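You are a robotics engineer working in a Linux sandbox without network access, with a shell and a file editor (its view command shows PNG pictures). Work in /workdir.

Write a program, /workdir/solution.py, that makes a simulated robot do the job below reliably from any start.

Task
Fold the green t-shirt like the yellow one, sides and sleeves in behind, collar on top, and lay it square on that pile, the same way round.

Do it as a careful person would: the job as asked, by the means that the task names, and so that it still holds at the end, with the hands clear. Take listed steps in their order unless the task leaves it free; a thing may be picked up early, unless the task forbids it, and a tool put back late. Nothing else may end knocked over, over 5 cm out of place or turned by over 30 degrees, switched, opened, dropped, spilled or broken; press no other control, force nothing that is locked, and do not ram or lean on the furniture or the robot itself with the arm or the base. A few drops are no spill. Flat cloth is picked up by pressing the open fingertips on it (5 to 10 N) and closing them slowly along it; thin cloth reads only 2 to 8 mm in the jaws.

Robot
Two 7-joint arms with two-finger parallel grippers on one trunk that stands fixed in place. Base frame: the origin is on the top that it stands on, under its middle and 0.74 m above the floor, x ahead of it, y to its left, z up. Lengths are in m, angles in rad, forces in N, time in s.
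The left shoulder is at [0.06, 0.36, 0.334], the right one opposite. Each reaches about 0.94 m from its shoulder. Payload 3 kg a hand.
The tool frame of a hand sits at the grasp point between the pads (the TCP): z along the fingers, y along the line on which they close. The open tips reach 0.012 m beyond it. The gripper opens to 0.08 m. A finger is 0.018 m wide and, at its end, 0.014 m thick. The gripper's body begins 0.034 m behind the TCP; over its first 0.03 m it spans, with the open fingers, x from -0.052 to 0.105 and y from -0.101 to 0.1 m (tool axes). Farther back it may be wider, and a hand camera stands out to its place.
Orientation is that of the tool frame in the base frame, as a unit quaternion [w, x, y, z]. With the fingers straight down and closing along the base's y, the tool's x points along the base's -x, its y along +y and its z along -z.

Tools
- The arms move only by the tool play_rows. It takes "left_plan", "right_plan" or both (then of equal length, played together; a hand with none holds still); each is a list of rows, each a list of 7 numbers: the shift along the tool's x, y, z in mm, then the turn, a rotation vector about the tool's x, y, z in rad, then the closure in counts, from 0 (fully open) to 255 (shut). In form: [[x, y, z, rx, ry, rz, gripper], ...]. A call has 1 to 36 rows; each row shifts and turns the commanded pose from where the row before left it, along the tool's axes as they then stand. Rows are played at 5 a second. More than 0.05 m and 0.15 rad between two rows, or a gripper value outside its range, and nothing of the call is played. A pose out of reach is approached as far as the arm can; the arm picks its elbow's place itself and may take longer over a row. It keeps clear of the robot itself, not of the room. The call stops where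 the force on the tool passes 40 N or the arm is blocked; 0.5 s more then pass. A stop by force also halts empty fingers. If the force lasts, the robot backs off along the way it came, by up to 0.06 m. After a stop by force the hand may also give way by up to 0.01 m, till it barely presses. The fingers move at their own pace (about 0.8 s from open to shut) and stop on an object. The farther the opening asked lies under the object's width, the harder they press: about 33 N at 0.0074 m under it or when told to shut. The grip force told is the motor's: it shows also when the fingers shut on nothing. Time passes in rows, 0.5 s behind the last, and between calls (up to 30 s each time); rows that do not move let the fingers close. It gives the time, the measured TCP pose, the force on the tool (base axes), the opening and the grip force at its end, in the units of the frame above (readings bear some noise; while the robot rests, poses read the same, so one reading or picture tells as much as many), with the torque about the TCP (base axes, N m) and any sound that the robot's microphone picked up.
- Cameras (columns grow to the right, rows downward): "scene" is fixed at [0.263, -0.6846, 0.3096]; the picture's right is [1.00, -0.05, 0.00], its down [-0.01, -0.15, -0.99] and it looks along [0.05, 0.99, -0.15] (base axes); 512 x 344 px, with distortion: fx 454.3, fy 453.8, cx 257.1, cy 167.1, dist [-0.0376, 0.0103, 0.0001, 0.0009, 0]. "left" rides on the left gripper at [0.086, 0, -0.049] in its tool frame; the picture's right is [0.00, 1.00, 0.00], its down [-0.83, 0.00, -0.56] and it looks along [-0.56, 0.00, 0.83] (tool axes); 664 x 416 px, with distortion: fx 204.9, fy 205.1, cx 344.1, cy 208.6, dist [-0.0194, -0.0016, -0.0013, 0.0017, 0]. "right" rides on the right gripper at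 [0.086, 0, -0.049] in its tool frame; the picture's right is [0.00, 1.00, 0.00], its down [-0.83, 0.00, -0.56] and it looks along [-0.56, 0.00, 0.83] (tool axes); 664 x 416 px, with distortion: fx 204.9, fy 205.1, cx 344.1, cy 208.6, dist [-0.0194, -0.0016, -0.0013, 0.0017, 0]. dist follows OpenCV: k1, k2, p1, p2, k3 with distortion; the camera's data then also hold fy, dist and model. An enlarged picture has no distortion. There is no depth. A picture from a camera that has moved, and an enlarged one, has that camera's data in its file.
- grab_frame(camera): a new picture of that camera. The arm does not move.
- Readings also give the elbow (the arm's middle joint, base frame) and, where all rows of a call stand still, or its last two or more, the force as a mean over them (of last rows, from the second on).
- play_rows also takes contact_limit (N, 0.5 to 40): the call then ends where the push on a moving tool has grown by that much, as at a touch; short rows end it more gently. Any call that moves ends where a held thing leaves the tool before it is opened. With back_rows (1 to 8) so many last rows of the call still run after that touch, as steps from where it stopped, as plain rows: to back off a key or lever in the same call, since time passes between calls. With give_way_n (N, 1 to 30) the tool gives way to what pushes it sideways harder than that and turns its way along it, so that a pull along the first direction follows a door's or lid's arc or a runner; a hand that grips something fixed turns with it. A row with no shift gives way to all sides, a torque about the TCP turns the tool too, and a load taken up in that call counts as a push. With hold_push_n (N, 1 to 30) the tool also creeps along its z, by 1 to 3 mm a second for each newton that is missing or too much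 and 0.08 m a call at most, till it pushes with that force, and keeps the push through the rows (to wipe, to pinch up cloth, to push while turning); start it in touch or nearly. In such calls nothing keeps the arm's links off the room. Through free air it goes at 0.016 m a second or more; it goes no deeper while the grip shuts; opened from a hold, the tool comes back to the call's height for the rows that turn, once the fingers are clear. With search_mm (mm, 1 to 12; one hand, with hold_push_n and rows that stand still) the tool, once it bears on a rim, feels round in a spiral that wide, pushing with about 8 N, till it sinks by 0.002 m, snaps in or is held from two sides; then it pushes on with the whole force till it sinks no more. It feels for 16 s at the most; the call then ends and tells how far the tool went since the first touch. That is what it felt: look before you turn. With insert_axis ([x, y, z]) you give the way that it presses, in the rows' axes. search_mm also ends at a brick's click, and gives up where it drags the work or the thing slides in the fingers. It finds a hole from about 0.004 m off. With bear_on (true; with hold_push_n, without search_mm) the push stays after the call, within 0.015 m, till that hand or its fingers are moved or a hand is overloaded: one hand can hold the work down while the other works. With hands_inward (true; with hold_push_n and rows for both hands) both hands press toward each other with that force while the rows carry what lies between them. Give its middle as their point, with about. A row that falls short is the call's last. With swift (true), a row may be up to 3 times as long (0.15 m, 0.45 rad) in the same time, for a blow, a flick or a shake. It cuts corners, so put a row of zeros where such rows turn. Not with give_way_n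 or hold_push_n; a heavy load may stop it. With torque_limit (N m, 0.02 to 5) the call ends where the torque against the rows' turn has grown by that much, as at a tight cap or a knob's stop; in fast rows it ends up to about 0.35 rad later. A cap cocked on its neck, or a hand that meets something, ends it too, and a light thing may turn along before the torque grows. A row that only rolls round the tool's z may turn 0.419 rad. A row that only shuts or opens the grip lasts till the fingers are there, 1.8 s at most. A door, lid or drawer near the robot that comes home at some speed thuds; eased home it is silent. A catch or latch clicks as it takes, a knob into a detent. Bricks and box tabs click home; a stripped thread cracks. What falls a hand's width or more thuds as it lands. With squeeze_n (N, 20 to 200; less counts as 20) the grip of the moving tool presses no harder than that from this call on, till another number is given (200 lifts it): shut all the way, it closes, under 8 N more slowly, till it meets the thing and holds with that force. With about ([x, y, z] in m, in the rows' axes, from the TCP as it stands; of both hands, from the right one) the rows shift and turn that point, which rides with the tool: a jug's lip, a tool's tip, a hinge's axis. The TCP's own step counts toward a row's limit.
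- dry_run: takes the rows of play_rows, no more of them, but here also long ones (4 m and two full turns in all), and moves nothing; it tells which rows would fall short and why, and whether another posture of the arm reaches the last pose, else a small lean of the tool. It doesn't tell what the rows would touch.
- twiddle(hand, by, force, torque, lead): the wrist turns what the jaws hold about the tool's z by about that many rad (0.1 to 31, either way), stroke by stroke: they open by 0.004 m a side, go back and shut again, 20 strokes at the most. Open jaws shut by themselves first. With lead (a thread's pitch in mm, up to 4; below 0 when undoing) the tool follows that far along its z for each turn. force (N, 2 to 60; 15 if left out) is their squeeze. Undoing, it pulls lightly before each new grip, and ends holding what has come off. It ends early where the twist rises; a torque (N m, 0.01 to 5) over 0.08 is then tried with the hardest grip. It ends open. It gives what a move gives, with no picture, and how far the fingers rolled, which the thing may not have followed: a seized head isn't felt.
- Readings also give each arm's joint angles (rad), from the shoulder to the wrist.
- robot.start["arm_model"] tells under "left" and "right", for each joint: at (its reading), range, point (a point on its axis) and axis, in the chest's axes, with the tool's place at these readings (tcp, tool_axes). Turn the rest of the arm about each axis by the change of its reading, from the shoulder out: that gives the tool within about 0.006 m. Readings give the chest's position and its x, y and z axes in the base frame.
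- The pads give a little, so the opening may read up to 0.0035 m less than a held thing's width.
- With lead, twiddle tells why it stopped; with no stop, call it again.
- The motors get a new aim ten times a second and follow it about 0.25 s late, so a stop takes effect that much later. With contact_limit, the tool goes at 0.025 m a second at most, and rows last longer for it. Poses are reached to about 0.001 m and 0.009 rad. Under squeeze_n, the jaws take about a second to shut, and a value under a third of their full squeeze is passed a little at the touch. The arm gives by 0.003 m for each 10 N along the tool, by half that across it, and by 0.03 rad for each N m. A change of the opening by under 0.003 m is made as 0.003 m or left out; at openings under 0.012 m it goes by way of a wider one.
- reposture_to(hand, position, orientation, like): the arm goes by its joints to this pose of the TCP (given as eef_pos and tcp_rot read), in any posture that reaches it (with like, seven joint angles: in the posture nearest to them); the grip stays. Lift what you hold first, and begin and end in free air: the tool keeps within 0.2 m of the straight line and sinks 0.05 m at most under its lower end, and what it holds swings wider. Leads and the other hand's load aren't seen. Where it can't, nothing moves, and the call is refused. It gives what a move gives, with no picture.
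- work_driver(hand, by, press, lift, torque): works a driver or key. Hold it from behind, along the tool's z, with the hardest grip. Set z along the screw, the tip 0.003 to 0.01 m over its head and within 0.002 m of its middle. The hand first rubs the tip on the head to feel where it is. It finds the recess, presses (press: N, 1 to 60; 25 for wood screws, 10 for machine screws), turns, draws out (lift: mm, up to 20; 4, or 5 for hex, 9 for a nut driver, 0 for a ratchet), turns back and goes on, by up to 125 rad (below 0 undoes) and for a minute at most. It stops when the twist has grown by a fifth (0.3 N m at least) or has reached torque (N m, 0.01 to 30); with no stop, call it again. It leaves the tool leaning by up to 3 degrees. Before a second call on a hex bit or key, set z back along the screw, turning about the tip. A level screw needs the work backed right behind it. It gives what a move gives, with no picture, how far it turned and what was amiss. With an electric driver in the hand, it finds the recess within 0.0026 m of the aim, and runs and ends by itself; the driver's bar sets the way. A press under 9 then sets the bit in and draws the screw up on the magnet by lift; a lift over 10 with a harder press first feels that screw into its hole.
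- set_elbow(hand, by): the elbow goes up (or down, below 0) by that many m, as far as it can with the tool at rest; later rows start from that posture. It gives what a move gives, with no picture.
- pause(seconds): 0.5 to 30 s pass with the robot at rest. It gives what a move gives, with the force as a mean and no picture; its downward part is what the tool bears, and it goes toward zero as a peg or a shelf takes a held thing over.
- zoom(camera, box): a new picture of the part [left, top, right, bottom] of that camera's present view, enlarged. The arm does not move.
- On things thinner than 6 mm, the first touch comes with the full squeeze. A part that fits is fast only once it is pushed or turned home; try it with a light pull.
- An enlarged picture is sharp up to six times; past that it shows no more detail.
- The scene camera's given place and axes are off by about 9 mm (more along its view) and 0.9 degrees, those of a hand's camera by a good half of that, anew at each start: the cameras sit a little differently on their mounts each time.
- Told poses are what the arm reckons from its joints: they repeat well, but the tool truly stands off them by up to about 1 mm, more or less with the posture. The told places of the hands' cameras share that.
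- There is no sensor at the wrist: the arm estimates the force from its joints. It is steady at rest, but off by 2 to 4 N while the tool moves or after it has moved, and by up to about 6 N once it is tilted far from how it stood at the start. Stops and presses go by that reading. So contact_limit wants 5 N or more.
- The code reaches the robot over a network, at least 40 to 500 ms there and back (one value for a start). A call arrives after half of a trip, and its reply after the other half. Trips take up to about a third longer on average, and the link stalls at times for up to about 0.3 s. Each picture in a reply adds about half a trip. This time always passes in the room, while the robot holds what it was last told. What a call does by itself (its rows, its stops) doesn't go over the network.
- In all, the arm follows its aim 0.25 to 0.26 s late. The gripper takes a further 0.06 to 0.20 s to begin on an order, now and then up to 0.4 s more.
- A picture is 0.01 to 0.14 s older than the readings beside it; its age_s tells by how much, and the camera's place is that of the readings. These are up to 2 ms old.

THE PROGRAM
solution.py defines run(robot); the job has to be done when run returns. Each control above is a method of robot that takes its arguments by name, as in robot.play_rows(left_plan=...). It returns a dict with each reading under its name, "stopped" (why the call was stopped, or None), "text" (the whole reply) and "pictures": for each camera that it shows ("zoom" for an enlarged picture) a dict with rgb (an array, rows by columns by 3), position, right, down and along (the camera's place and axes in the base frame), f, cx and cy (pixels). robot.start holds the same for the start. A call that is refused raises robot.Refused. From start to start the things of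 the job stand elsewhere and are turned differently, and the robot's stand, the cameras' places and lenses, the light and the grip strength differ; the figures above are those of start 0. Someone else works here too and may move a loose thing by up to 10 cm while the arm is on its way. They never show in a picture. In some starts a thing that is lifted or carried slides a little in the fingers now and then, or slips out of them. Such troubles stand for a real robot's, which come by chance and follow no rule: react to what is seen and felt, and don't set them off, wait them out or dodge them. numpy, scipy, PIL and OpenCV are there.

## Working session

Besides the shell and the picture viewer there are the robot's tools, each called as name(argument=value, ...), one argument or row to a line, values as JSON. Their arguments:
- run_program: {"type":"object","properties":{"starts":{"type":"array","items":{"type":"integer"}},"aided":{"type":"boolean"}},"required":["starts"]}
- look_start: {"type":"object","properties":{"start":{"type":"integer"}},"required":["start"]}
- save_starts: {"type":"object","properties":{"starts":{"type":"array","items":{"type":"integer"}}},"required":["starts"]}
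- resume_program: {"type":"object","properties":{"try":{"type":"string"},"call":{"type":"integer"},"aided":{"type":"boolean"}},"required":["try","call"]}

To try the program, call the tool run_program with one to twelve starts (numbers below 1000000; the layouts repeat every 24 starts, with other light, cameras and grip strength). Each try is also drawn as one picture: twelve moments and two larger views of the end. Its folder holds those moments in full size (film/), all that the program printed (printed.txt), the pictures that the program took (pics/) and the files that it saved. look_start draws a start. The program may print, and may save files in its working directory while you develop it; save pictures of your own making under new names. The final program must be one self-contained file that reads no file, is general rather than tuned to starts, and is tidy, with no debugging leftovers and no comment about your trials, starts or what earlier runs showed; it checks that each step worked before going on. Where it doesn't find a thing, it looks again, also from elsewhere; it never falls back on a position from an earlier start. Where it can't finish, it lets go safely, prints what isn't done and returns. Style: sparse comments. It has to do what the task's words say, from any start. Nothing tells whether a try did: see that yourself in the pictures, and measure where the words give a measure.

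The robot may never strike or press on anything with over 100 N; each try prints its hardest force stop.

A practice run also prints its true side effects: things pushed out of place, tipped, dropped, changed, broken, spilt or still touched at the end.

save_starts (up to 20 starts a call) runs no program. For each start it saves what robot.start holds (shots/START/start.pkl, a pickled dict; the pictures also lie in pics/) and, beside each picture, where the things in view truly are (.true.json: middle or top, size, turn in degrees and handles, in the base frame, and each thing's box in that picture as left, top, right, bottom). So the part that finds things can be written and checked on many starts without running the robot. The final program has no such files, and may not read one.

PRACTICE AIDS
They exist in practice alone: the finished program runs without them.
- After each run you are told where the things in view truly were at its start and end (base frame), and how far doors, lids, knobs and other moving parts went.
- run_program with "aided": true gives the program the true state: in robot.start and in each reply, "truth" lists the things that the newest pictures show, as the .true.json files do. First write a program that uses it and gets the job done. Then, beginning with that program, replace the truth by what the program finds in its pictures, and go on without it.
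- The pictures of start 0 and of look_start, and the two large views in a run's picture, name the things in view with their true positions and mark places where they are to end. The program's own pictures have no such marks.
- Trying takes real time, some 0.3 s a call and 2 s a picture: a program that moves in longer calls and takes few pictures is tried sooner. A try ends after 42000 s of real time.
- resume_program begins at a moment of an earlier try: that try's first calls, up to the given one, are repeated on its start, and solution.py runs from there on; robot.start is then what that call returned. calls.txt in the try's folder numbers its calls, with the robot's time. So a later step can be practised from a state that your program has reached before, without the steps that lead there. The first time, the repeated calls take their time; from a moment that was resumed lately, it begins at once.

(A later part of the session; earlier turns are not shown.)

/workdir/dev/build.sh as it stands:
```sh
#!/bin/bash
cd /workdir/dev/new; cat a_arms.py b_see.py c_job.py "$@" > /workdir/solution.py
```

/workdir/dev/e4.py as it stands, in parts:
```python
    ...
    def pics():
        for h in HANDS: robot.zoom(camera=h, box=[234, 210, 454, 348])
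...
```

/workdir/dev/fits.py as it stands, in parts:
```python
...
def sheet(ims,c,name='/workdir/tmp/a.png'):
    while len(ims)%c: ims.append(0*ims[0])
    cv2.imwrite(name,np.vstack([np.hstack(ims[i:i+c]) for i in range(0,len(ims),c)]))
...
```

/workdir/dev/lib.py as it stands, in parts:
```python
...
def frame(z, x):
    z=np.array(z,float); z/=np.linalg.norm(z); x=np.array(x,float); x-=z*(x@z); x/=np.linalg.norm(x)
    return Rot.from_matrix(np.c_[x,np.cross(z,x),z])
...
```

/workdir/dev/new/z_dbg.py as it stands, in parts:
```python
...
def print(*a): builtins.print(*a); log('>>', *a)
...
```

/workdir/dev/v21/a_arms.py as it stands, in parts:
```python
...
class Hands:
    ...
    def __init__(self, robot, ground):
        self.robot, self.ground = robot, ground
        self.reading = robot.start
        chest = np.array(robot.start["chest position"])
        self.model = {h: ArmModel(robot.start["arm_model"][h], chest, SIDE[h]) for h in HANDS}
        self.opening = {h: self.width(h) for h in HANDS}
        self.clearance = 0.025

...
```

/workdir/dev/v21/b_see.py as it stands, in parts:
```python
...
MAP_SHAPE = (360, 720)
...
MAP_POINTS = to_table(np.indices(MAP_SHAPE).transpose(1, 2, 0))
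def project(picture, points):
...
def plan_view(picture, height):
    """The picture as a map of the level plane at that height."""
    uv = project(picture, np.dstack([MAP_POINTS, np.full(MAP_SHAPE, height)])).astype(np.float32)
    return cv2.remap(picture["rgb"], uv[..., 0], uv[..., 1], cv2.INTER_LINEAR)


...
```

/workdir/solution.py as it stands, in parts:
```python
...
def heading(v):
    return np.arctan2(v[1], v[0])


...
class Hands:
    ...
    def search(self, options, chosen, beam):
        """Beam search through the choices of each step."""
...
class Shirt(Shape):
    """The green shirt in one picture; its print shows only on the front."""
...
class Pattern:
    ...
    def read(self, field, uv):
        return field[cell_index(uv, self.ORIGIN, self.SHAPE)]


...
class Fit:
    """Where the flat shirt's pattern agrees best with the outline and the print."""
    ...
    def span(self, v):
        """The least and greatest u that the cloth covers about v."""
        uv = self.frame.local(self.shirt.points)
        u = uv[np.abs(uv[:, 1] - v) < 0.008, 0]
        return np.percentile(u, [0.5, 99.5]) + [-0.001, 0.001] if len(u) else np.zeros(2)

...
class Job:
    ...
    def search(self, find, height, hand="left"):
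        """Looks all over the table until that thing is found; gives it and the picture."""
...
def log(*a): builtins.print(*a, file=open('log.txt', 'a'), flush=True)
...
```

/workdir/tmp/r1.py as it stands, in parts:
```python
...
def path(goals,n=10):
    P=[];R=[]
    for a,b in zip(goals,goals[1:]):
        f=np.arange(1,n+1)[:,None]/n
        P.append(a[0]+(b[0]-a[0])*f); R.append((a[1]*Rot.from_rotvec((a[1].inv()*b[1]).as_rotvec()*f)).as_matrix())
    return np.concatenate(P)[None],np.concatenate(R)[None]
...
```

```bash
cd /workdir; cat > tmp/fe2.py <<'E'
import sys; sys.path.insert(0,'/workdir/dev')
from fits import *
def front2(rgb):
    smooth = cv2.GaussianBlur(rgb.astype(np.float32), (0, 0), 1)
    change = np.abs(cv2.Sobel(smooth, -1, 0, 1)).sum(-1)
    change = ndimage.maximum_filter1d(change, 5, axis=0)
    seen = rgb.any(-1)
    rows = [i for i in range(MAP_SHAPE[0] - 6) if MAP_POINTS[i, 0, 0] > 0.4 and seen[i + 6].sum() > 100]
    return MAP_POINTS[rows,0,0], np.array([np.median(change[i, seen[i + 6]]) for i in rows])
for f in sorted(glob.glob('/workdir/runs/02[01]*/p01_wide.pkl')+glob.glob('/workdir/runs/01[89]*/p01_wide.pkl')):
    p,t=pickle.load(open(f,'rb')); rgb=plan_view(p,0)
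    x,s=front2(rgb)
    pk=[i for i in range(1,len(s)-1) if s[i]>=s[max(0,i-4):i+5].max() and s[i]>25]
    col=lambda a,b: np.median(rgb[(MAP_POINTS[...,0]>a)&(MAP_POINTS[...,0]<b)&rgb.any(-1)],0).astype(int)
    print(f.split('/')[3],'base %.0f'%np.median(s[x<0.48]),' '.join('%.3f:%.0f'%(x[i],s[i]) for i in pk)[:60],col(0.4,0.49),col(0.55,0.6))
E
python3 tmp/fe2.py
```

```text
018_start0 base 15 0.522:452 0.524:452 0.526:452 0.626:217 [114  99 140] [190 181 173]
018_start1 base 11 0.510:341 0.616:170 [110  93 135] [179 167 160]
018_start10 base 22 0.518:400 0.536:27 0.556:25 0.584:28 0.618:184 0.652:27 [133 115 166] [221 209 199]
018_start11 base 12 0.518:377 0.520:377 0.522:377 0.524:377 0.560:26 0.624:137 [ 96  80 127] [194 182 188]
018_start14 base 20 0.520:433 0.618:214 0.654:25 [123 106 154] [199 188 185]
018_start2 base 19 0.518:274 0.616:144 [ 98  89 133] [150 146 146]
018_start22 base 11 0.510:372 0.610:185 [ 95  83 126] [163 155 153]
018_start3 base 18 0.524:358 0.624:169 [115  99 143] [190 178 172]
018_start4 base 22 0.512:337 0.544:25 0.564:26 0.578:29 0.616:147 0.664:26 [109  95 146] [181 173 176]
018_start5 base 18 0.516:392 0.518:392 0.620:211 [106  89 131] [172 158 158]
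018_start7 base 9 0.516:586 0.518:586 0.520:586 0.522:586 0.584:27 0.622:246 [107  91 135] [208 196 191]
018_start9 base 18 0.520:501 0.522:501 0.524:501 0.526:501 0.584:27 0.622:263 [142 122 172] [243 229 218]
020_start11 base 12 0.518:382 0.520:382 0.522:382 0.524:382 0.558:26 0.584:25 0. [ 96  80 127] [195 182 189]
020_start12 base 13 0.518:514 0.620:254 [126 110 168] [211 203 206]
020_start13 base 12 0.514:322 0.610:151 [115  95 138] [193 176 168]
020_start14 base 21 0.520:433 0.618:214 0.654:25 [123 106 154] [199 188 185]
020_start15 base 10 0.514:325 0.614:150 [ 92  92 143] [156 170 175]
020_start16 base 13 0.516:397 0.616:190 [118 104 155] [194 184 183]
020_start17 base 19 0.508:317 0.580:27 0.618:148 [103  85 117] [177 160 147]
020_start5 base 18 0.518:387 0.620:208 [106  89 131] [172 158 158]
020_start6 base 13 0.518:435 0.520:435 0.522:435 0.616:231 [111  95 139] [184 175 175]
020_start7 base 9 0.516:580 0.518:580 0.520:580 0.522:580 0.586:26 0.622:260 0 [107  91 136] [208 196 191]
020_start8 base 19 0.514:406 0.614:211 [103  90 133] [171 164 162]
020_start9 base 18 0.520:498 0.522:498 0.524:498 0.526:498 0.528:498 0.588:28 0 [142 122 172] [241 228 217]
021_start17 base 19 0.508:320 0.580:28 0.624:142 [104  85 118] [178 160 148]
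021_start18 base 12 0.520:340 0.522:340 0.620:140 0.622:140 [110 100 156] [182 183 191]
021_start19 base 14 0.520:427 0.522:427 0.524:427 0.622:203 [129 112 157] [210 203 195]
021_start20 base 17 0.518:506 0.520:506 0.522:506 0.524:506 0.586:25 0.628:275 [110  97 145] [188 183 183]
021_start21 base 21 0.514:416 0.516:416 0.518:416 0.520:416 0.582:27 0.618:204 [110  93 141] [190 177 177]
021_start23 base 12 0.522:434 0.524:434 0.526:434 0.528:434 0.628:215 [122 104 152] [207 192 189]
021_start24 base 14 0.510:368 0.586:25 0.620:182 [ 95  86 132] [164 163 163]
021_start29 base 23 0.448:26 0.514:295 0.612:146 [102  90 138] [154 148 151]
021_start31 base 17 0.518:451 0.520:451 0.522:451 0.524:451 0.526:451 0.624:236 [111 103 152] [182 183 183]
021_start33 base 10 0.516:262 0.616:139 [ 74  66 106] [127 123 128]
021_start38 base 13 0.516:386 0.618:191 0.620:191 [119 101 144] [197 183 177]
021_start40 base 24 0.428:26 0.446:27 0.458:26 0.524:401 0.624:195 [162 143 194] [234 226 211]
```

```bash
cd /workdir; for s in 17 20 29; do echo == $s; grep -nE "^pic|>>" runs/021_start$s/log.txt | sed -n '/onto the pile/,$p' | cut -c1-420; ls runs/021_start$s/*.pkl | xargs -n1 basename | tr '\n' ' '; done
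```

```text
== 17
148:>> folding the shirt across and onto the pile
152:pic 13 top {'own_corners': [[0.448, 0.109, 0.002], [0.342, 0.106, 0.017], [0.442, -0.134, 0.005], [0.337, -0.12, 0.003]], 'neck': [0.414, -0.203, 0.002], 'lies_open': 0.41, 'corners': [[0.337, 0.153, 0.018], [0.344, -0.209, 0.015], [0.483, -0.208, 0.008], [0.488, 0.167, 0.013]], 'top_z': 0.039}
165:pic 14 top {'own_corners': [[0.272, 0.286, 0.06], [0.262, 0.41, 0.048], [0.296, 0.283, 0.067], [0.281, 0.339, 0.044]], 'neck': [0.231, 0.313, 0.043], 'lies_open': 0.24, 'corners': [[0.216, 0.398, 0.054], [0.235, 0.246, 0.055], [0.43, 0.267, 0.061], [0.415, 0.417, 0.059]], 'top_z': 0.091}
167:>> edges [ 0.005  0.    -0.004  0.001] size [-0.005 -0.006] collar -0.016 0.67 0 bulges [0.005 0.006 0.015] angle 0.094
168:pic 15 side {'own_corners': [[0.272, 0.286, 0.06], [0.262, 0.41, 0.048], [0.296, 0.283, 0.067], [0.281, 0.339, 0.044]], 'neck': [0.231, 0.313, 0.043], 'lies_open': 0.24, 'corners': [[0.216, 0.398, 0.054], [0.235, 0.246, 0.055], [0.43, 0.267, 0.061], [0.415, 0.417, 0.059]], 'top_z': 0.091}
169:>> pats
179:pic 16 top {'own_corners': [[0.271, 0.283, 0.053], [0.264, 0.409, 0.046], [0.296, 0.281, 0.062], [0.281, 0.339, 0.043]], 'neck': [0.231, 0.315, 0.043], 'lies_open': 0.24, 'corners': [[0.218, 0.4, 0.056], [0.237, 0.247, 0.049], [0.433, 0.268, 0.054], [0.417, 0.419, 0.049]], 'top_z': 0.085}
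181:>> edges [ 0.006 -0.002 -0.009  0.003] size [-0.011 -0.006] collar -0.010 0.68 0 bulges [0.006 0.005 0.006] angle 0.062
182:pic 17 side {'own_corners': [[0.271, 0.283, 0.053], [0.264, 0.409, 0.046], [0.296, 0.281, 0.062], [0.281, 0.339, 0.043]], 'neck': [0.231, 0.315, 0.043], 'lies_open': 0.24, 'corners': [[0.218, 0.4, 0.056], [0.237, 0.247, 0.049], [0.433, 0.268, 0.054], [0.417, 0.419, 0.049]], 'top_z': 0.085}
186:pic 18 top {'own_corners': [[0.271, 0.283, 0.053], [0.264, 0.409, 0.046], [0.296, 0.281, 0.062], [0.281, 0.339, 0.043]], 'neck': [0.231, 0.315, 0.043], 'lies_open': 0.24, 'corners': [[0.218, 0.4, 0.056], [0.237, 0.247, 0.049], [0.433, 0.268, 0.054], [0.417, 0.419, 0.049]], 'top_z': 0.085}
190:pic 19 wide {'own_corners': [[0.271, 0.283, 0.053], [0.264, 0.409, 0.046], [0.296, 0.281, 0.062], [0.281, 0.339, 0.043]], 'neck': [0.231, 0.315, 0.043], 'lies_open': 0.24, 'corners': [[0.218, 0.4, 0.056], [0.237, 0.247, 0.049], [0.433, 0.268, 0.054], [0.417, 0.419, 0.049]], 'top_z': 0.085}
194:pic 20 top {'own_corners': [[0.271, 0.283, 0.053], [0.264, 0.409, 0.046], [0.296, 0.281, 0.062], [0.281, 0.339, 0.043]], 'neck': [0.231, 0.315, 0.043], 'lies_open': 0.24, 'corners': [[0.218, 0.4, 0.056], [0.237, 0.247, 0.049], [0.433, 0.268, 0.054], [0.417, 0.419, 0.049]], 'top_z': 0.085}
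195:>> taking the shirt off the pile
199:pic 21 top {'own_corners': [[0.271, 0.283, 0.053], [0.264, 0.409, 0.046], [0.296, 0.281, 0.062], [0.281, 0.339, 0.043]], 'neck': [0.231, 0.315, 0.043], 'lies_open': 0.24, 'corners': [[0.218, 0.4, 0.056], [0.237, 0.247, 0.049], [0.433, 0.268, 0.054], [0.417, 0.419, 0.049]], 'top_z': 0.085}
217:pic 22 top {'own_corners': [[0.394, -0.101, 0.01], [0.388, -0.042, 0.001], [0.341, -0.077, 0.017], [0.341, -0.043, 0.014]], 'neck': [0.298, -0.029, 0.004], 'lies_open': 0.19, 'corners': [[0.286, -0.075, 0.006], [0.455, -0.154, 0.046], [0.505, -0.077, 0.011], [0.325, 0.047, 0.006]], 'top_z': 0.09}
221:pic 23 top {'own_corners': [[0.394, -0.101, 0.01], [0.388, -0.042, 0.001], [0.341, -0.077, 0.017], [0.341, -0.043, 0.014]], 'neck': [0.298, -0.029, 0.004], 'lies_open': 0.19, 'corners': [[0.286, -0.075, 0.006], [0.455, -0.154, 0.046], [0.505, -0.077, 0.011], [0.325, 0.047, 0.006]], 'top_z': 0.09}
225:>> not done: something sticks out
p01_wide.pkl p02_top.pkl p03_top.pkl p04_top.pkl p05_top.pkl p06_top.pkl p07_top.pkl p08_top.pkl p09_scene.pkl p10_top.pkl p11_top.pkl p12_top.pkl p13_top.pkl p14_top.pkl p15_side.pkl p16_top.pkl p17_side.pkl p18_top.pkl p19_wide.pkl p20_top.pkl p21_top.pkl p22_top.pkl p23_top.pkl == 20
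145:>> folding the shirt across and onto the pile
149:pic 13 top {'own_corners': [[0.371, -0.209, 0.006], [0.436, -0.203, 0.008], [0.446, 0.104, 0.006], [0.44, 0.075, 0.01]], 'neck': [0.416, 0.196, 0.002], 'lies_open': 0.46, 'corners': [[0.318, -0.221, 0.018], [0.487, -0.198, 0.017], [0.496, 0.19, 0.003], [0.367, 0.214, 0.007]], 'top_z': 0.032}
161:pic 14 top {'own_corners': [[0.234, 0.375, 0.055], [0.231, 0.476, 0.058], [0.277, 0.454, 0.064], [0.292, 0.455, 0.064]], 'neck': [0.219, 0.419, 0.043], 'lies_open': 0.26, 'corners': [[0.215, 0.514, 0.053], [0.23, 0.333, 0.049], [0.429, 0.36, 0.058], [0.407, 0.519, 0.064]], 'top_z': 0.083}
163:>> edges [ 0.013  0.008 -0.001 -0.002] size [ 0.005 -0.001] collar -0.005 0.85 0 bulges [0.008 0.003 0.006] angle 0.072
164:>> setback: 542 is not a number from 0 to 512
168:pic 15 top {'own_corners': [[0.234, 0.375, 0.055], [0.231, 0.476, 0.058], [0.277, 0.454, 0.064], [0.292, 0.455, 0.064]], 'neck': [0.219, 0.419, 0.043], 'lies_open': 0.26, 'corners': [[0.215, 0.514, 0.053], [0.23, 0.333, 0.049], [0.429, 0.36, 0.058], [0.407, 0.519, 0.064]], 'top_z': 0.083}
169:pic 16 wide {'own_corners': [[0.234, 0.375, 0.055], [0.231, 0.476, 0.058], [0.277, 0.454, 0.064], [0.292, 0.455, 0.064]], 'neck': [0.219, 0.419, 0.043], 'lies_open': 0.26, 'corners': [[0.215, 0.514, 0.053], [0.23, 0.333, 0.049], [0.429, 0.36, 0.058], [0.407, 0.519, 0.064]], 'top_z': 0.083}
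173:pic 17 top {'own_corners': [[0.234, 0.375, 0.055], [0.231, 0.476, 0.058], [0.277, 0.454, 0.064], [0.292, 0.455, 0.064]], 'neck': [0.219, 0.419, 0.043], 'lies_open': 0.26, 'corners': [[0.215, 0.514, 0.053], [0.23, 0.333, 0.049], [0.429, 0.36, 0.058], [0.407, 0.519, 0.064]], 'top_z': 0.083}
174:>> taking the shirt off the pile
178:pic 18 top {'own_corners': [[0.234, 0.375, 0.055], [0.231, 0.476, 0.058], [0.277, 0.454, 0.064], [0.292, 0.455, 0.064]], 'neck': [0.219, 0.419, 0.043], 'lies_open': 0.26, 'corners': [[0.215, 0.514, 0.053], [0.23, 0.333, 0.049], [0.429, 0.36, 0.058], [0.407, 0.519, 0.064]], 'top_z': 0.083}
194:pic 19 wide {'own_corners': [[0.393, -0.024, 0.007], [0.462, 0.034, 0.001], [0.349, 0.029, 0.03], [0.357, 0.027, 0.045]], 'neck': [0.318, 0.001, 0.008], 'lies_open': 0.17, 'corners': [[0.287, -0.01, 0.004], [0.444, -0.081, 0.014], [0.501, 0.028, 0.023], [0.324, 0.083, 0.001]], 'top_z': 0.097}
198:pic 20 top {'own_corners': [[0.393, -0.024, 0.007], [0.462, 0.034, 0.001], [0.349, 0.029, 0.03], [0.357, 0.027, 0.045]], 'neck': [0.318, 0.001, 0.008], 'lies_open': 0.17, 'corners': [[0.287, -0.01, 0.004], [0.444, -0.081, 0.014], [0.501, 0.028, 0.023], [0.324, 0.083, 0.001]], 'top_z': 0.097}
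202:pic 21 top {'own_corners': [[0.393, -0.024, 0.007], [0.462, 0.034, 0.001], [0.349, 0.029, 0.03], [0.357, 0.027, 0.045]], 'neck': [0.318, 0.001, 0.008], 'lies_open': 0.17, 'corners': [[0.287, -0.01, 0.004], [0.444, -0.081, 0.014], [0.501, 0.028, 0.023], [0.324, 0.083, 0.001]], 'top_z': 0.097}
214:pic 22 top {'own_corners': [[0.393, -0.024, 0.007], [0.462, 0.034, 0.001], [0.349, 0.029, 0.03], [0.357, 0.027, 0.045]], 'neck': [0.318, 0.001, 0.008], 'lies_open': 0.17, 'corners': [[0.287, -0.01, 0.004], [0.444, -0.081, 0.014], [0.501, 0.028, 0.023], [0.324, 0.083, 0.001]], 'top_z': 0.097}
216:>> drawing the shirt out by its tips
232:pic 23 top {'own_corners': [[0.379, -0.159, 0.002], [0.408, -0.264, 0.023], [0.37, -0.048, 0.008], [0.315, 0.077, 0.001]], 'neck': [0.4, -0.004, 0.002], 'lies_open': 0.35, 'corners': [[0.297, -0.252, 0.013], [0.417, -0.264, 0.026], [0.439, 0.05, 0.012], [0.304, 0.075, 0.002]], 'top_z': 0.074}
244:pic 24 top {'own_corners': [[0.425, -0.044, 0.021], [0.434, -0.142, 0.002], [0.39, -0.158, 0.01], [0.37, 0.248, 0.031]], 'neck': [0.301, 0.065, 0.005], 'lies_open': 0.38, 'corners': [[0.33, 0.238, 0.026], [0.388, -0.17, 0.009], [0.494, -0.112, 0.012], [0.41, 0.253, 0.05]], 'top_z': 0.056}
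257:pic 25 top {'own_corners': [[0.263, 0.151, 0.006], [0.347, 0.035, 0.038], [0.354, -0.26, 0.043], [0.433, 0.101, 0.015]], 'neck': [0.419, -0.087, 0.015], 'lies_open': 0.36, 'corners': [[0.263, 0.151, 0.006], [0.335, -0.273, 0.045], [0.407, -0.252, 0.022], [0.44, 0.105, 0.008]], 'top_z': 0.068}
274:pic 26 top {'own_corners': [[0.445, 0.233, 0.009], [0.355, 0.077, 0.008], [0.505, -0.17, 0.013], [0.176, 0.087, 0.008]], 'neck': [0.292, -0.147, 0.003], 'lies_open': 0.62, 'corners': [[0.177, 0.098, 0.006], [0.242, -0.122, 0.002], [0.487, -0.212, 0.006], [0.469, 0.222, 0.002]], 'top_z': 0.038}
277:>> hanging the shirt by its top
295:>> not done: the shirt is not folded and not on the pile
p01_wide.pkl p02_top.pkl p03_top.pkl p04_top.pkl p05_top.pkl p06_top.pkl p07_top.pkl p08_top.pkl p09_scene.pkl p10_top.pkl p11_top.pkl p12_top.pkl p13_top.pkl p14_top.pkl p15_top.pkl p16_wide.pkl p17_top.pkl p18_top.pkl p19_wide.pkl p20_top.pkl p21_top.pkl p22_top.pkl p23_top.pkl p24_top.pkl p25_top.pkl p26_top.pkl == 29
144:>> folding the shirt across and onto the pile
148:pic 13 top {'own_corners': [[0.383, -0.224, 0.002], [0.47, -0.198, 0.002], [0.341, 0.108, 0.001], [0.465, 0.113, 0.005]], 'neck': [0.423, 0.196, 0.006], 'lies_open': 0.46, 'corners': [[0.339, 0.192, 0.012], [0.322, -0.221, 0.008], [0.505, -0.193, 0.002], [0.489, 0.198, 0.007]], 'top_z': 0.032}
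160:pic 14 top {'own_corners': [[0.244, 0.392, 0.046], [0.233, 0.526, 0.051], [0.263, 0.428, 0.047], [0.276, 0.485, 0.056]], 'neck': [0.217, 0.443, 0.043], 'lies_open': 0.29, 'corners': [[0.232, 0.551, 0.061], [0.227, 0.346, 0.066], [0.431, 0.36, 0.057], [0.421, 0.513, 0.072]], 'top_z': 0.077}
162:>> edges [0.001 0.004 0.03  0.003] size [ 0.024 -0.   ] collar -0.004 0.88 0 bulges [0.002 0.002 0.016] angle -0.015
163:>> setback: 521 is not a number from 0 to 512
167:pic 15 top {'own_corners': [[0.244, 0.392, 0.046], [0.233, 0.526, 0.051], [0.263, 0.428, 0.047], [0.276, 0.485, 0.056]], 'neck': [0.217, 0.443, 0.043], 'lies_open': 0.29, 'corners': [[0.232, 0.551, 0.061], [0.227, 0.346, 0.066], [0.431, 0.36, 0.057], [0.421, 0.513, 0.072]], 'top_z': 0.077}
168:pic 16 wide {'own_corners': [[0.244, 0.392, 0.046], [0.233, 0.526, 0.051], [0.263, 0.428, 0.047], [0.276, 0.485, 0.056]], 'neck': [0.217, 0.443, 0.043], 'lies_open': 0.29, 'corners': [[0.232, 0.551, 0.061], [0.227, 0.346, 0.066], [0.431, 0.36, 0.057], [0.421, 0.513, 0.072]], 'top_z': 0.077}
172:pic 17 top {'own_corners': [[0.244, 0.392, 0.046], [0.233, 0.526, 0.051], [0.263, 0.428, 0.047], [0.276, 0.485, 0.056]], 'neck': [0.217, 0.443, 0.043], 'lies_open': 0.29, 'corners': [[0.232, 0.551, 0.061], [0.227, 0.346, 0.066], [0.431, 0.36, 0.057], [0.421, 0.513, 0.072]], 'top_z': 0.077}
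173:>> taking the shirt off the pile
177:pic 18 top {'own_corners': [[0.244, 0.392, 0.046], [0.233, 0.526, 0.051], [0.263, 0.428, 0.047], [0.276, 0.485, 0.056]], 'neck': [0.217, 0.443, 0.043], 'lies_open': 0.29, 'corners': [[0.232, 0.551, 0.061], [0.227, 0.346, 0.066], [0.431, 0.36, 0.057], [0.421, 0.513, 0.072]], 'top_z': 0.077}
193:pic 19 wide {'own_corners': [[0.403, -0.043, 0.002], [0.416, 0.03, 0.005], [0.333, 0.004, 0.029], [0.355, 0.025, 0.031]], 'neck': [0.298, 0.031, 0.013], 'lies_open': 0.18, 'corners': [[0.293, 0.023, 0.011], [0.455, -0.127, 0.026], [0.513, 0.004, 0.055], [0.382, 0.073, 0.003]], 'top_z': 0.082}
197:pic 20 top {'own_corners': [[0.403, -0.043, 0.002], [0.416, 0.03, 0.005], [0.333, 0.004, 0.029], [0.355, 0.025, 0.031]], 'neck': [0.298, 0.031, 0.013], 'lies_open': 0.18, 'corners': [[0.293, 0.023, 0.011], [0.455, -0.127, 0.026], [0.513, 0.004, 0.055], [0.382, 0.073, 0.003]], 'top_z': 0.082}
201:pic 21 top {'own_corners': [[0.403, -0.043, 0.002], [0.416, 0.03, 0.005], [0.333, 0.004, 0.029], [0.355, 0.025, 0.031]], 'neck': [0.298, 0.031, 0.013], 'lies_open': 0.18, 'corners': [[0.293, 0.023, 0.011], [0.455, -0.127, 0.026], [0.513, 0.004, 0.055], [0.382, 0.073, 0.003]], 'top_z': 0.082}
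213:pic 22 top {'own_corners': [[0.403, -0.043, 0.002], [0.416, 0.03, 0.005], [0.333, 0.004, 0.029], [0.355, 0.025, 0.031]], 'neck': [0.298, 0.031, 0.013], 'lies_open': 0.18, 'corners': [[0.293, 0.023, 0.011], [0.455, -0.127, 0.026], [0.513, 0.004, 0.055], [0.382, 0.073, 0.003]], 'top_z': 0.082}
215:>> drawing the shirt out by its tips
230:pic 23 top {'own_corners': [[0.367, 0.021, 0.007], [0.38, 0.033, 0.008], [0.361, -0.268, 0.052], [0.394, -0.248, 0.026]], 'neck': [0.368, -0.241, 0.037], 'lies_open': 0.28, 'corners': [[0.293, -0.258, 0.074], [0.416, -0.252, 0.061], [0.434, 0.016, 0.006], [0.304, 0.018, 0.012]], 'top_z': 0.091}
242:pic 24 top {'own_corners': [[0.365, 0.27, 0.034], [0.379, 0.272, 0.026], [0.346, -0.007, 0.019], [0.423, -0.041, 0.008]], 'neck': [0.417, -0.092, 0.002], 'lies_open': 0.32, 'corners': [[0.314, -0.069, 0.012], [0.409, -0.12, 0.004], [0.423, 0.274, 0.025], [0.364, 0.305, 0.018]], 'top_z': 0.056}
254:pic 25 top {'own_corners': [[0.435, 0.154, 0.002], [0.382, 0.108, 0.002], [0.37, -0.156, 0.008], [0.361, -0.051, 0.006]], 'neck': [0.384, -0.256, 0.026], 'lies_open': 0.33, 'corners': [[0.337, 0.115, 0.012], [0.335, -0.252, 0.03], [0.404, -0.248, 0.041], [0.46, 0.155, 0.013]], 'top_z': 0.055}
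272:pic 26 top {'own_corners': [[0.465, 0.21, 0.002], [0.234, 0.138, 0.003], [0.3, -0.184, 0.008], [0.245, -0.049, 0.004]], 'neck': [0.466, -0.187, 0.001], 'lies_open': 0.57, 'corners': [[0.234, 0.138, 0.003], [0.288, -0.189, 0.009], [0.482, -0.209, 0.002], [0.487, 0.209, 0.013]], 'top_z': 0.033}
275:>> hanging the shirt by its top
278:>> setback: the top of the shirt is not spread
282:>> not done: the shirt is not folded and not on the pile
p01_wide.pkl p02_top.pkl p03_top.pkl p04_top.pkl p05_top.pkl p06_top.pkl p07_top.pkl p08_top.pkl p09_scene.pkl p10_top.pkl p11_top.pkl p12_top.pkl p13_top.pkl p14_top.pkl p15_top.pkl p16_wide.pkl p17_top.pkl p18_top.pkl p19_wide.pkl p20_top.pkl p21_top.pkl p22_top.pkl p23_top.pkl p24_top.pkl p25_top.pkl p26_top.pkl 
```

```bash
cd /workdir; cat > dev/pk.py <<'E'
import sys,glob,cv2,numpy as np,pickle
sys.path.insert(0,'/workdir/dev')
from fits import *
# usage: pk.py run_startK/pNN ...  -> packets on the pile
ims=[]
for a in sys.argv[1:]:
    f=glob.glob(f'/workdir/runs/{a}_*.pkl')[0]
    p,t=pickle.load(open(f,'rb')); c=np.array(p['position'][:2]); k=0.00085
    if 'side' in f:
        im=cv2.resize(p['rgb'][:,:,::-1],(377,251)); im=np.vstack([im,np.zeros((126,377,3),np.uint8)])
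    else:
        X,Y=np.meshgrid(c[0]+np.arange(-0.16,0.16,k),c[1]+np.arange(-0.16,0.16,k),indexing='ij')
        uv=project(p,np.dstack([X,Y,0*X+0.05])).astype(np.float32); im=cv2.remap(p['rgb'],uv[...,0],uv[...,1],cv2.INTER_CUBIC)[:,:,::-1].copy()
        cv2.rectangle(im,(int((0.16-0.0945)/k),int((0.16-0.117)/k)),(int((0.16+0.0945)/k),int((0.16+0.112)/k)),(255,255,255),1)
    cv2.putText(im,a.replace('start',''),(4,18),0,0.6,(255,255,255),2); ims.append(im)
sheet(ims,min(3,len(ims)))
E
python3 dev/pk.py 021_start17/p14 021_start17/p16 021_start20/p14 021_start17/p15 021_start17/p17 021_start29/p14
```

```text
(no output)
```

View /workdir/tmp/a.png

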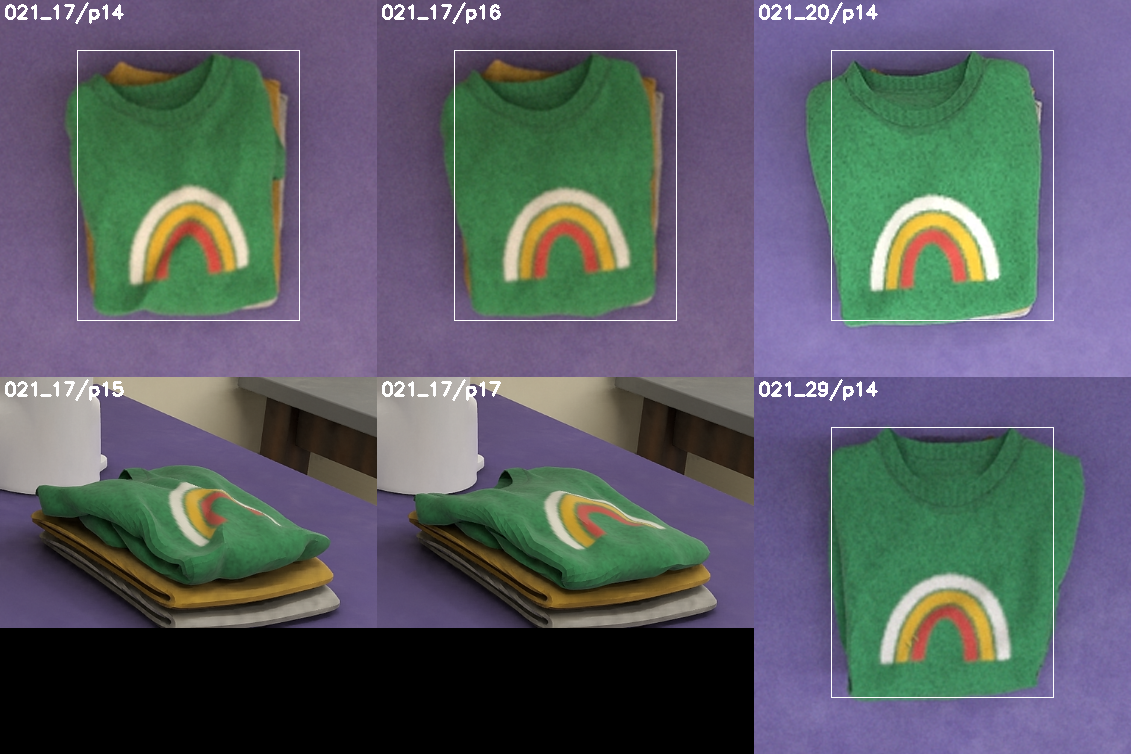

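```bash
cd /workdir; cat tmp/strip.py | head -20; for s in 17 20 29 21 23 31; do echo == $s; grep -E "^  fit|>>" runs/021_start$s/log.txt | sed -n '/by its hem/,$p' | head -14 | cut -c1-200 | grep -A1 -E "hem|side" | grep fit; done; python3 dev/tops2.py 021 17,20,29 "slice(6,11)" 0.72 2>&1 | tail -1
```

```text
import sys,glob,pickle,re,numpy as np,importlib.util,os
os.chdir('/workdir/tmp')
sp=importlib.util.spec_from_file_location('sol','/workdir/solution.py'); S=importlib.util.module_from_spec(sp); sp.loader.exec_module(S)
for d in sorted(glob.glob(f'/workdir/runs/{sys.argv[1]}_start*')):
    L=open(d+'/log.txt').read().split('\n'); n=0; m=re.search(r'find_pile.*err \[([^\]]*)\]','\n'.join(L))
    if not m: continue
    err=np.array(m[1].split(),float); out=[]
    for i,l in enumerate(L):
        if l.startswith('>> folding the first'): n=1
        elif l.startswith('>> folding the second'): n=2
        elif l.startswith('>>'): n=0
        elif n and l.startswith('pic') and ' top' in l:
            p,t=pickle.load(open(d+'/p%02d_top.pkl'%int(l.split()[1]),'rb')); sh=S.Shirt(S.plan_view({**p,'position':np.array(p['position'])-err},0.005))
            a=S.heading(sh.centre-np.array(t['neck'][:2])); F=S.Fit(sh,np.copysign(np.pi/2,a)); j=S.Job.__new__(S.Job); j.sides_folded=n
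            r=j.sides_behind(F); out.append(f"{n}->{r} c{F.collar:.2f} a{F.frame.angle:.2f} len {F.ends(0)[1]:.3f}"+('' if r==n else str((F.spans()[1].T*1000).astype(int)).replace('\n',''))); n=0
    print(d[14:],' | '.join(out))
== 17
  fit A0.124 p1.22 q0.80 t0.64 s0.81 h0.17 c0.89 [ 0.509 -0.053] 3.09 len 0.382 spans [224 237 221 195 163 163 165 169] [201 199 191 174 144 142 140 139]
  fit A0.096 p1.26 q0.00 t0.00 s0.05 h0.00 c0.79 [ 0.421 -0.218] 1.64 len 0.383 spans [81 84 86 87 90 92 94 99] [200 234 215 185 148 145 143 140]
  fit A0.060 p1.09 q0.00 t0.00 s0.00 h0.00 c0.66 [ 0.419 -0.22 ] 1.60 len 0.384 spans [73 73 78 81 84 87 90 91] [81 84 81 78 75 72 69 84]
== 20
  fit A0.134 p1.14 q0.93 t0.93 s0.72 h0.85 c0.91 [ 0.103 -0.001] 0.00 len 0.403 spans [188 198 188 164 164 164 164 164] [199 203 209 161 161 161 159 159]
  fit A0.107 p1.12 q0.00 t0.00 s0.02 h0.00 c0.92 [0.424 0.208] -1.61 len 0.412 spans [225 242 217 163 161 161 162 160] [82 81 83 82 84 86 87 87]
  fit A0.069 p1.15 q0.00 t0.00 s0.00 h0.00 c0.92 [0.417 0.208] -1.57 len 0.422 spans [ 79  79  81  85  87  92  97 100] [82 80 80 80 80 77 77 79]
== 29
  fit A0.130 p1.11 q1.05 t0.89 s0.89 h0.84 c0.96 [0.105 0.   ] -0.01 len 0.405 spans [204 190 173 161 163 164 164 165] [197 191 194 156 156 155 153 154]
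  fit A0.107 p1.08 q0.00 t0.00 s0.05 h0.00 c0.84 [0.423 0.208] -1.59 len 0.420 spans [230 235 210 162 163 164 163 165] [77 78 79 79 78 81 84 86]
  fit A0.069 p1.13 q0.00 t0.00 s0.00 h0.00 c0.91 [0.421 0.211] -1.59 len 0.431 spans [84 83 82 83 85 86 85 86] [79 78 77 77 78 79 80 86]
== 21
  fit A0.109 p1.17 q0.75 t0.23 s0.46 h0.81 c0.71 [ 0.128 -0.039] 0.09 len 0.402 spans [165 162 154 159 164 170 177 187] [147 149 147 127 120 113 107  98]
  fit A0.106 p1.17 q0.64 t0.63 s0.55 h0.00 c0.62 [ 0.15 -0.05] 0.20 len 0.366 spans [173 169 163 166 173 177 183 196] [155 179 165 158 131 127 119 110]
  fit A0.104 p0.95 q0.00 t0.00 s0.05 h0.00 c0.82 [0.404 0.191] -1.59 len 0.417 spans [209 236 208 165 162 159 155 150] [92 81 71 66 69 76 86 95]
  fit A0.073 p1.15 q0.00 t0.00 s0.00 h0.00 c0.75 [0.399 0.191] -1.51 len 0.414 spans [ 93  96 100 105 111 116 120 123] [92 85 77 68 60 51 55 61]
== 23
  fit A0.120 p1.13 q0.86 t0.95 s0.69 h0.00 c0.91 [ 0.474 -0.015] -3.15 len 0.356 spans [224 232 215 199 161 161 160 158] [206 233 215 198 154 154 157 155]
  fit A0.091 p1.10 q0.00 t0.00 s0.13 h0.00 c0.86 [ 0.414 -0.196] -4.64 len 0.361 spans [ 79  80  80  80  81  82  94 115] [213 242 222 200 153 150 148 145]
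  fit A0.060 p1.20 q0.00 t0.00 s0.00 h0.00 c0.87 [ 0.409 -0.196] -4.68 len 0.363 spans [ 74  73  74  73  74  76 109 106] [ 83  84  83  82  81  80  78 121]
== 31
  fit A0.131 p1.10 q0.87 t0.76 s0.90 h0.56 c0.92 [0.514 0.003] -3.10 len 0.394 spans [233 230 214 165 163 164 164 170] [196 229 193 148 150 148 147 146]
  fit A0.099 p1.10 q0.00 t0.00 s0.09 h0.00 c0.79 [ 0.42  -0.209] -4.63 len 0.392 spans [ 79  78  79  83  86  91  94 100] [212 247 223 195 150 146 143 138]
```

```bash
cd /workdir; dev/build.sh; cat > tmp/widen.py <<'E'
import sys,glob,pickle,re,numpy as np,importlib.util,os
os.chdir('/workdir/tmp')
sp=importlib.util.spec_from_file_location('sol','/workdir/solution.py'); S=importlib.util.module_from_spec(sp); sp.loader.exec_module(S)
V=(0.045,0.08,0.13,0.18)
for d in sorted(sum([glob.glob(f'/workdir/runs/{r}_start*') for r in sys.argv[1].split(',')],[])):
    L=open(d+'/log.txt').read().split('\n'); m=re.search(r'find_pile.*err \[([^\]]*)\]','\n'.join(L))
    if not m: continue
    err=np.array(m[1].split(),float); pics=[]; marks={}
    for i,l in enumerate(L):
        if l.startswith('pic') and ' top' in l: pics.append((i,int(l.split()[1])))
        elif l.startswith('>> folding the second'): marks['s']=i
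        elif l.startswith('>> folding the shirt across'):
            marks['x']=i; j=i
        elif l.startswith('>> edges') and 'x' in marks:
            def get(k,h,ang=None):
                p,t=pickle.load(open(d+'/p%02d_top.pkl'%k,'rb')); sh=S.Shirt(S.plan_view({**p,'position':np.array(p['position'])-err},h))
                if ang is None: ang=np.copysign(np.pi/2,S.heading(sh.centre-np.array(t['neck'][:2]))) 
                F=S.Fit(sh,ang); return F,(np.array([F.span(v) for v in V])*[-1,1]*1000).round().astype(int).T
            half=get([k for a,k in pics if a<marks['s']][-1],0.005)[1]; first=int(half[1,1]<half[0,1])
            Fs,st=get([k for a,k in pics if a<marks['x']][-1],0.008); F,pk=get(pics[-1][1],0.06,0.0)
            ws=[re.findall(r'w=([0-9.]+)',x) for x in L[marks['x']:i] if ' play' in x and x.count('w=')==2]
            ws=[w for w in ws if float(w[0])<0.015]
            print(d[14:].replace('start',''),'nk%+d'%np.sign(-Fs.frame.angle),'1st'+'RL'[first],st[first],pk[first],'| 2nd',st[1-first],pk[1-first],'a%.2f'%F.frame.angle,'wL/R',*['/'.join(x[4:] for x in w) for w in (ws[0],ws[-1])])
            del marks['x']
E
python3 tmp/widen.py 018,019,020,021
```

```text
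018_0 nk+1 1stL [82 84 88 90] [116 115 107  98] | 2nd [80 80 78 76] [91 90 90 82] a0.07 wL/R 67/63 63/47
018_1 nk+1 1stL [80 83 83 84] [102 104  98  88] | 2nd [80 81 83 84] [103 100  91  85] a0.08 wL/R 63/84 48/76
018_10 nk-1 1stR [87 87 86 88] [122 143 120  97] | 2nd [73 77 82 82] [97 97 96 90] a-0.06 wL/R 65/51 62/38
018_2 nk+1 1stL [79 78 78 79] [112 106  96  85] | 2nd [85 86 88 87] [108 105 100  94] a0.07 wL/R 62/76 39/69
018_3 nk+1 1stL [85 84 83 85] [95 95 99 93] | 2nd [80 82 85 85] [113 115 115  91] a0.00 wL/R 59/52 41/44
018_4 nk+1 1stL [84 82 83 85] [111 108  97  92] | 2nd [74 76 77 80] [ 99 100  96  85] a0.06 wL/R 65/47 46/46Traceback (most recent call last):
  File "/workdir/tmp/widen.py", line 6, in <module>
    L=open(d+'/log.txt').read().split('\n'); m=re.search(r'find_pile.*err \[([^\]]*)\]','\n'.join(L))
      ~~~~^^^^^^^^^^^^^^
FileNotFoundError: [Errno 2] No such file or directory: '/workdir/runs/019_start0/log.txt'
```

```bash
cd /workdir; ls runs/019_start0 | head; python3 tmp/widen.py 020,021; grep -n "CROSS_U\b.*=\|SHOULDER_HALF.*=" dev/v18/c_job.py dev/v20/c_job.py dev/v21/c_job.py
```

```text
calls.txt
edge.pkl
film
film.png
pics
printed.txt
solution.py
020_11 nk+1 1stL [87 88 86 85] [111 114 103  94] | 2nd [75 78 82 85] [88 91 88 86] a0.10 wL/R 62/68 43/65
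020_12 nk+1 1stL [80 77 79 82] [119 116 109 100] | 2nd [74 75 77 79] [86 84 85 80] a0.03 wL/R 73/70 66/59
020_13 nk+1 1stL [83 82 82 82] [107 104  96  82] | 2nd [84 85 82 81] [97 97 87 83] a0.01 wL/R 70/70 63/63
020_15 nk+1 1stL [83 84 84 83] [ 92 102 103 108] | 2nd [81 88 91 93] [97 98 99 95] a-0.04 wL/R 47/36 42/34
020_6 nk+1 1stL [85 88 90 93] [ 97 108 100  96] | 2nd [75 78 80 81] [95 98 91 81] a0.05 wL/R 67/76 60/70
020_7 nk+1 1stL [82 82 82 80] [111 107  97  80] | 2nd [81 86 90 95] [86 93 91 86] a0.20 wL/R 68/72 43/61
020_8 nk-1 1stR [80 79 80 82] [94 94 90 84] | 2nd [85 85 86 86] [94 92 84 77] a0.05 wL/R 78/78 70/67
021_17 nk-1 1stR [75 72 76 79] [81 85 80 89] | 2nd [79 82 82 79] [91 93 75 67] a0.21 wL/R 65/68 61/65
021_20 nk+1 1stL [83 81 79 79] [98 98 92 85] | 2nd [77 79 79 83] [95 94 85 82] a0.10 wL/R 45/70 43/65
021_29 nk+1 1stL [79 78 77 78] [113 107  94  84] | 2nd [83 84 83 82] [99 99 98 88] a-0.01 wL/R 72/64 64/49
dev/v18/c_job.py:98:SHOULDER_V, SHOULDER_HALF, HEM_HALF, CROSS_V = 0.045, 0.078, 0.088, 0.222
dev/v20/c_job.py:91:SHOULDER_V, SHOULDER_HALF, HEM_HALF = 0.045, 0.078, 0.088
dev/v20/c_job.py:93:CROSS_SHARE, CROSS_U = 0.525, 0.058
dev/v21/c_job.py:92:SHOULDER_V, SHOULDER_HALF, HEM_HALF = 0.045, 0.077, 0.085
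dev/v21/c_job.py:94:CROSS_SHARE, CROSS_U = 0.525, 0.052
```

```bash
cd /workdir; ls runs/020_start11/film; for d in runs/018_start{0,1,10,2,3,4} runs/020_start{11,12,13,15,6,7,8} runs/021_start{17,20,29}; do echo $d $(sed -n '/folding the shirt across/,/edges/p' $d/log.txt | grep -oE "t=[0-9.]+" | tail -5 | tr '\n' ' ') end $(grep -oE "t=[0-9.]+" $d/log.txt | tail -1); done; sed -n '/folding the shirt across/,/edges/p' runs/021_start29/log.txt | cut -c1-330
```

```text
00_0s.png
01_18s.png
02_39s.png
03_57s.png
04_80s.png
05_103s.png
06_127s.png
07_157s.png
08_182s.png
09_219s.png
10_248s.png
11_283s.png
runs/018_start0 t=274.5 t=283.2 t=285.7 t=287.8 t=292.1 end t=294.3
runs/018_start1 t=249.5 t=257.8 t=260.4 t=262.3 t=266.2 end t=267.8
runs/018_start10 t=250.9 t=260.7 t=263.2 t=265.0 t=268.9 end t=270.7
runs/018_start2 t=241.5 t=250.0 t=253.2 t=255.3 t=259.3 end t=261.8
runs/018_start3 t=233.7 t=242.2 t=244.5 t=247.3 t=251.4 end t=252.8
runs/018_start4 t=234.2 t=242.8 t=245.9 t=248.6 t=251.8 end t=253.4
runs/020_start11 t=259.3 t=266.7 t=270.6 t=277.1 t=280.3 end t=282.7
runs/020_start12 t=246.4 t=253.9 t=257.6 t=259.4 t=263.4 end t=267.0
runs/020_start13 t=247.9 t=251.0 t=253.1 t=256.4 t=258.7 end t=261.0
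runs/020_start15 t=263.7 t=271.1 t=273.8 t=275.6 t=278.8 end t=280.2
runs/020_start6 t=226.4 t=233.6 t=236.4 t=238.2 t=241.3 end t=242.7
runs/020_start7 t=223.7 t=226.3 t=227.9 t=232.4 t=234.9 end t=236.3
runs/020_start8 t=310.1 t=316.4 t=320.4 t=323.4 t=325.1 end t=326.7
runs/021_start17 t=242.4 t=245.4 t=247.8 t=250.7 t=252.7 end t=304.3
runs/021_start20 t=246.4 t=253.6 t=256.6 t=263.3 t=267.3 end t=451.6
runs/021_start29 t=233.0 t=240.3 t=243.2 t=250.0 t=254.0 end t=405.9
>> folding the shirt across and onto the pile
  plan 5 options cpu 0.0 best ['0.0']
    chose 0 base 0.0 leans l0.6,0.0 |  |
  t=216.9 real=5346 play n=6 l:[0.366 0.435 0.505] w=0.0800 F=[-0.4  1.4 -0.3] q=[ 0.02 -0.36 -0.15  1.96 -0.13  2.12 -0.14]
pic 13 top {'own_corners': [[0.383, -0.224, 0.002], [0.47, -0.198, 0.002], [0.341, 0.108, 0.001], [0.465, 0.113, 0.005]], 'neck': [0.423, 0.196, 0.006], 'lies_open': 0.46, 'corners': [[0.339, 0.192, 0.012], [0.322, -0.221, 0.008], [0.505, -0.193, 0.002], [0.489, 0.198, 0.007]], 'top_z': 0.032}
  plan 32 options cpu 0.5 best ['6.0']
    chose 0 base 0.0 leans l0.6,-0.0 r-0.1,0.2 | l0.4,-0.0 r-0.2,0.0 | l0.4,-0.0 r-0.2,0.0 | l0.6,0.2 r-0.1,0.0 | l0.3,0.2 r-0.3,-0.2 | l0.2,0.3 r-0.2,-0.3 | l0.4,0.3 r-0.1,-0.3 | l0.6,0.3 r0.3,-0.3 |  | l0.6,0.3 r0.3,-0.3 | l0.5,0.3 r-0.1,-0.3 | l0.3,0.3 r-0.2,-0.3 |
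  t=222.8 real=5391 play n=18 l:[ 0.473 -0.017  0.026] w=0.0490 F=[-0.9  1.9 -1. ] q=[ 0.56  0.68  0.12  1.91  0.21  0.87 -2.64] r:[ 0.357 -0.014  0.027] w=0.0502 F=[-2.   3.  -1.7] q=[ 0.74  0.43  0.03  2.46 -1.2   0.2   1.95]
  t=225.0 real=5456 play n=7 hold l:[ 0.471 -0.017  0.019] w=0.0490 F=[1.  3.7 8.4] q=[ 0.57  0.69  0.12  1.91  0.2   0.85 -2.64] r:[ 0.359 -0.013  0.018] w=0.0502 F=[-2.7  0.7  5.4] q=[ 0.75  0.46  0.01  2.44 -1.24  0.18  1.98]
  t=233.0 real=5757 play n=7 hold l:[ 0.47  -0.017  0.019] w=0.0072 F=[-0.8  1.7  9.1] q=[ 0.56  0.69  0.13  1.91  0.2   0.85 -2.63] r:[ 0.36  -0.013  0.018] w=0.0064 F=[-2.8  2.9  7. ] q=[ 0.76  0.46 -0.    2.44 -1.25  0.18  2.  ]
  t=240.3 real=5999 play n=33 l:[0.236 0.488 0.258] w=0.0064 F=[0.5 1.5 1.9] q=[-0.16 -0.54 -0.43  2.74 -0.17  1.57 -1.95] r:[0.234 0.377 0.253] w=0.0061 F=[-1.8  0.3 -1.4] q=[ 0.84  0.69  0.57  1.48  0.01  0.81 -0.35]
  t=243.2 real=6103 play n=11 l:[0.407 0.494 0.077] w=0.0064 F=[-0.6  0.9  0.2] q=[-0.02  0.27 -0.39  2.48  0.34  0.91 -2.24] r:[0.404 0.381 0.078] w=0.0049 F=[-3.   2.4  0.7] q=[ 0.97  1.06  0.23  1.22 -0.33  0.53 -0.31]
  t=250.0 real=6329 play n=6 l:[0.447 0.496 0.138] w=0.0304 F=[ 0.2  2.5 -0.2] q=[-0.01  0.19 -0.39  2.36  0.27  1.08 -2.14] r:[0.444 0.383 0.137] w=0.0299 F=[-2.   2.8 -0.2] q=[ 0.92  1.03  0.26  1.12 -0.3   0.66 -0.38]
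  plan 5 options cpu 0.1 best ['0.2']
    chose 0 base 0.0 leans l0.6,0.0 r0.2,0.0 |  |
  t=254.0 real=6339 play n=12 l:[0.365 0.436 0.504] w=0.0795 F=[0.4 1.  0.3] q=[-0.05 -0.36 -0.1   1.98 -0.12  2.11 -0.15] r:[ 0.457 -0.49   0.327] w=0.0299 F=[-0.5  2.  -1.2] q=[-0.21 -0.24 -0.07  2.31 -0.08  1.32 -0.65]
pic 14 top {'own_corners': [[0.244, 0.392, 0.046], [0.233, 0.526, 0.051], [0.263, 0.428, 0.047], [0.276, 0.485, 0.056]], 'neck': [0.217, 0.443, 0.043], 'lies_open': 0.29, 'corners': [[0.232, 0.551, 0.061], [0.227, 0.346, 0.066], [0.431, 0.36, 0.057], [0.421, 0.513, 0.072]], 'top_z': 0.077}
  fit A0.040 p1.04 q0.00 t0.78 s0.00 h0.00 c0.88 [0.209 0.442] -0.01 len 0.223 spans [98 97 97 95 93 89 85 81] [105 104 100  92  90  88  82  78]
>> edges [0.001 0.004 0.03  0.003] size [ 0.024 -0.   ] collar -0.004 0.88 0 bulges [0.002 0.002 0.016] angle -0.015
```

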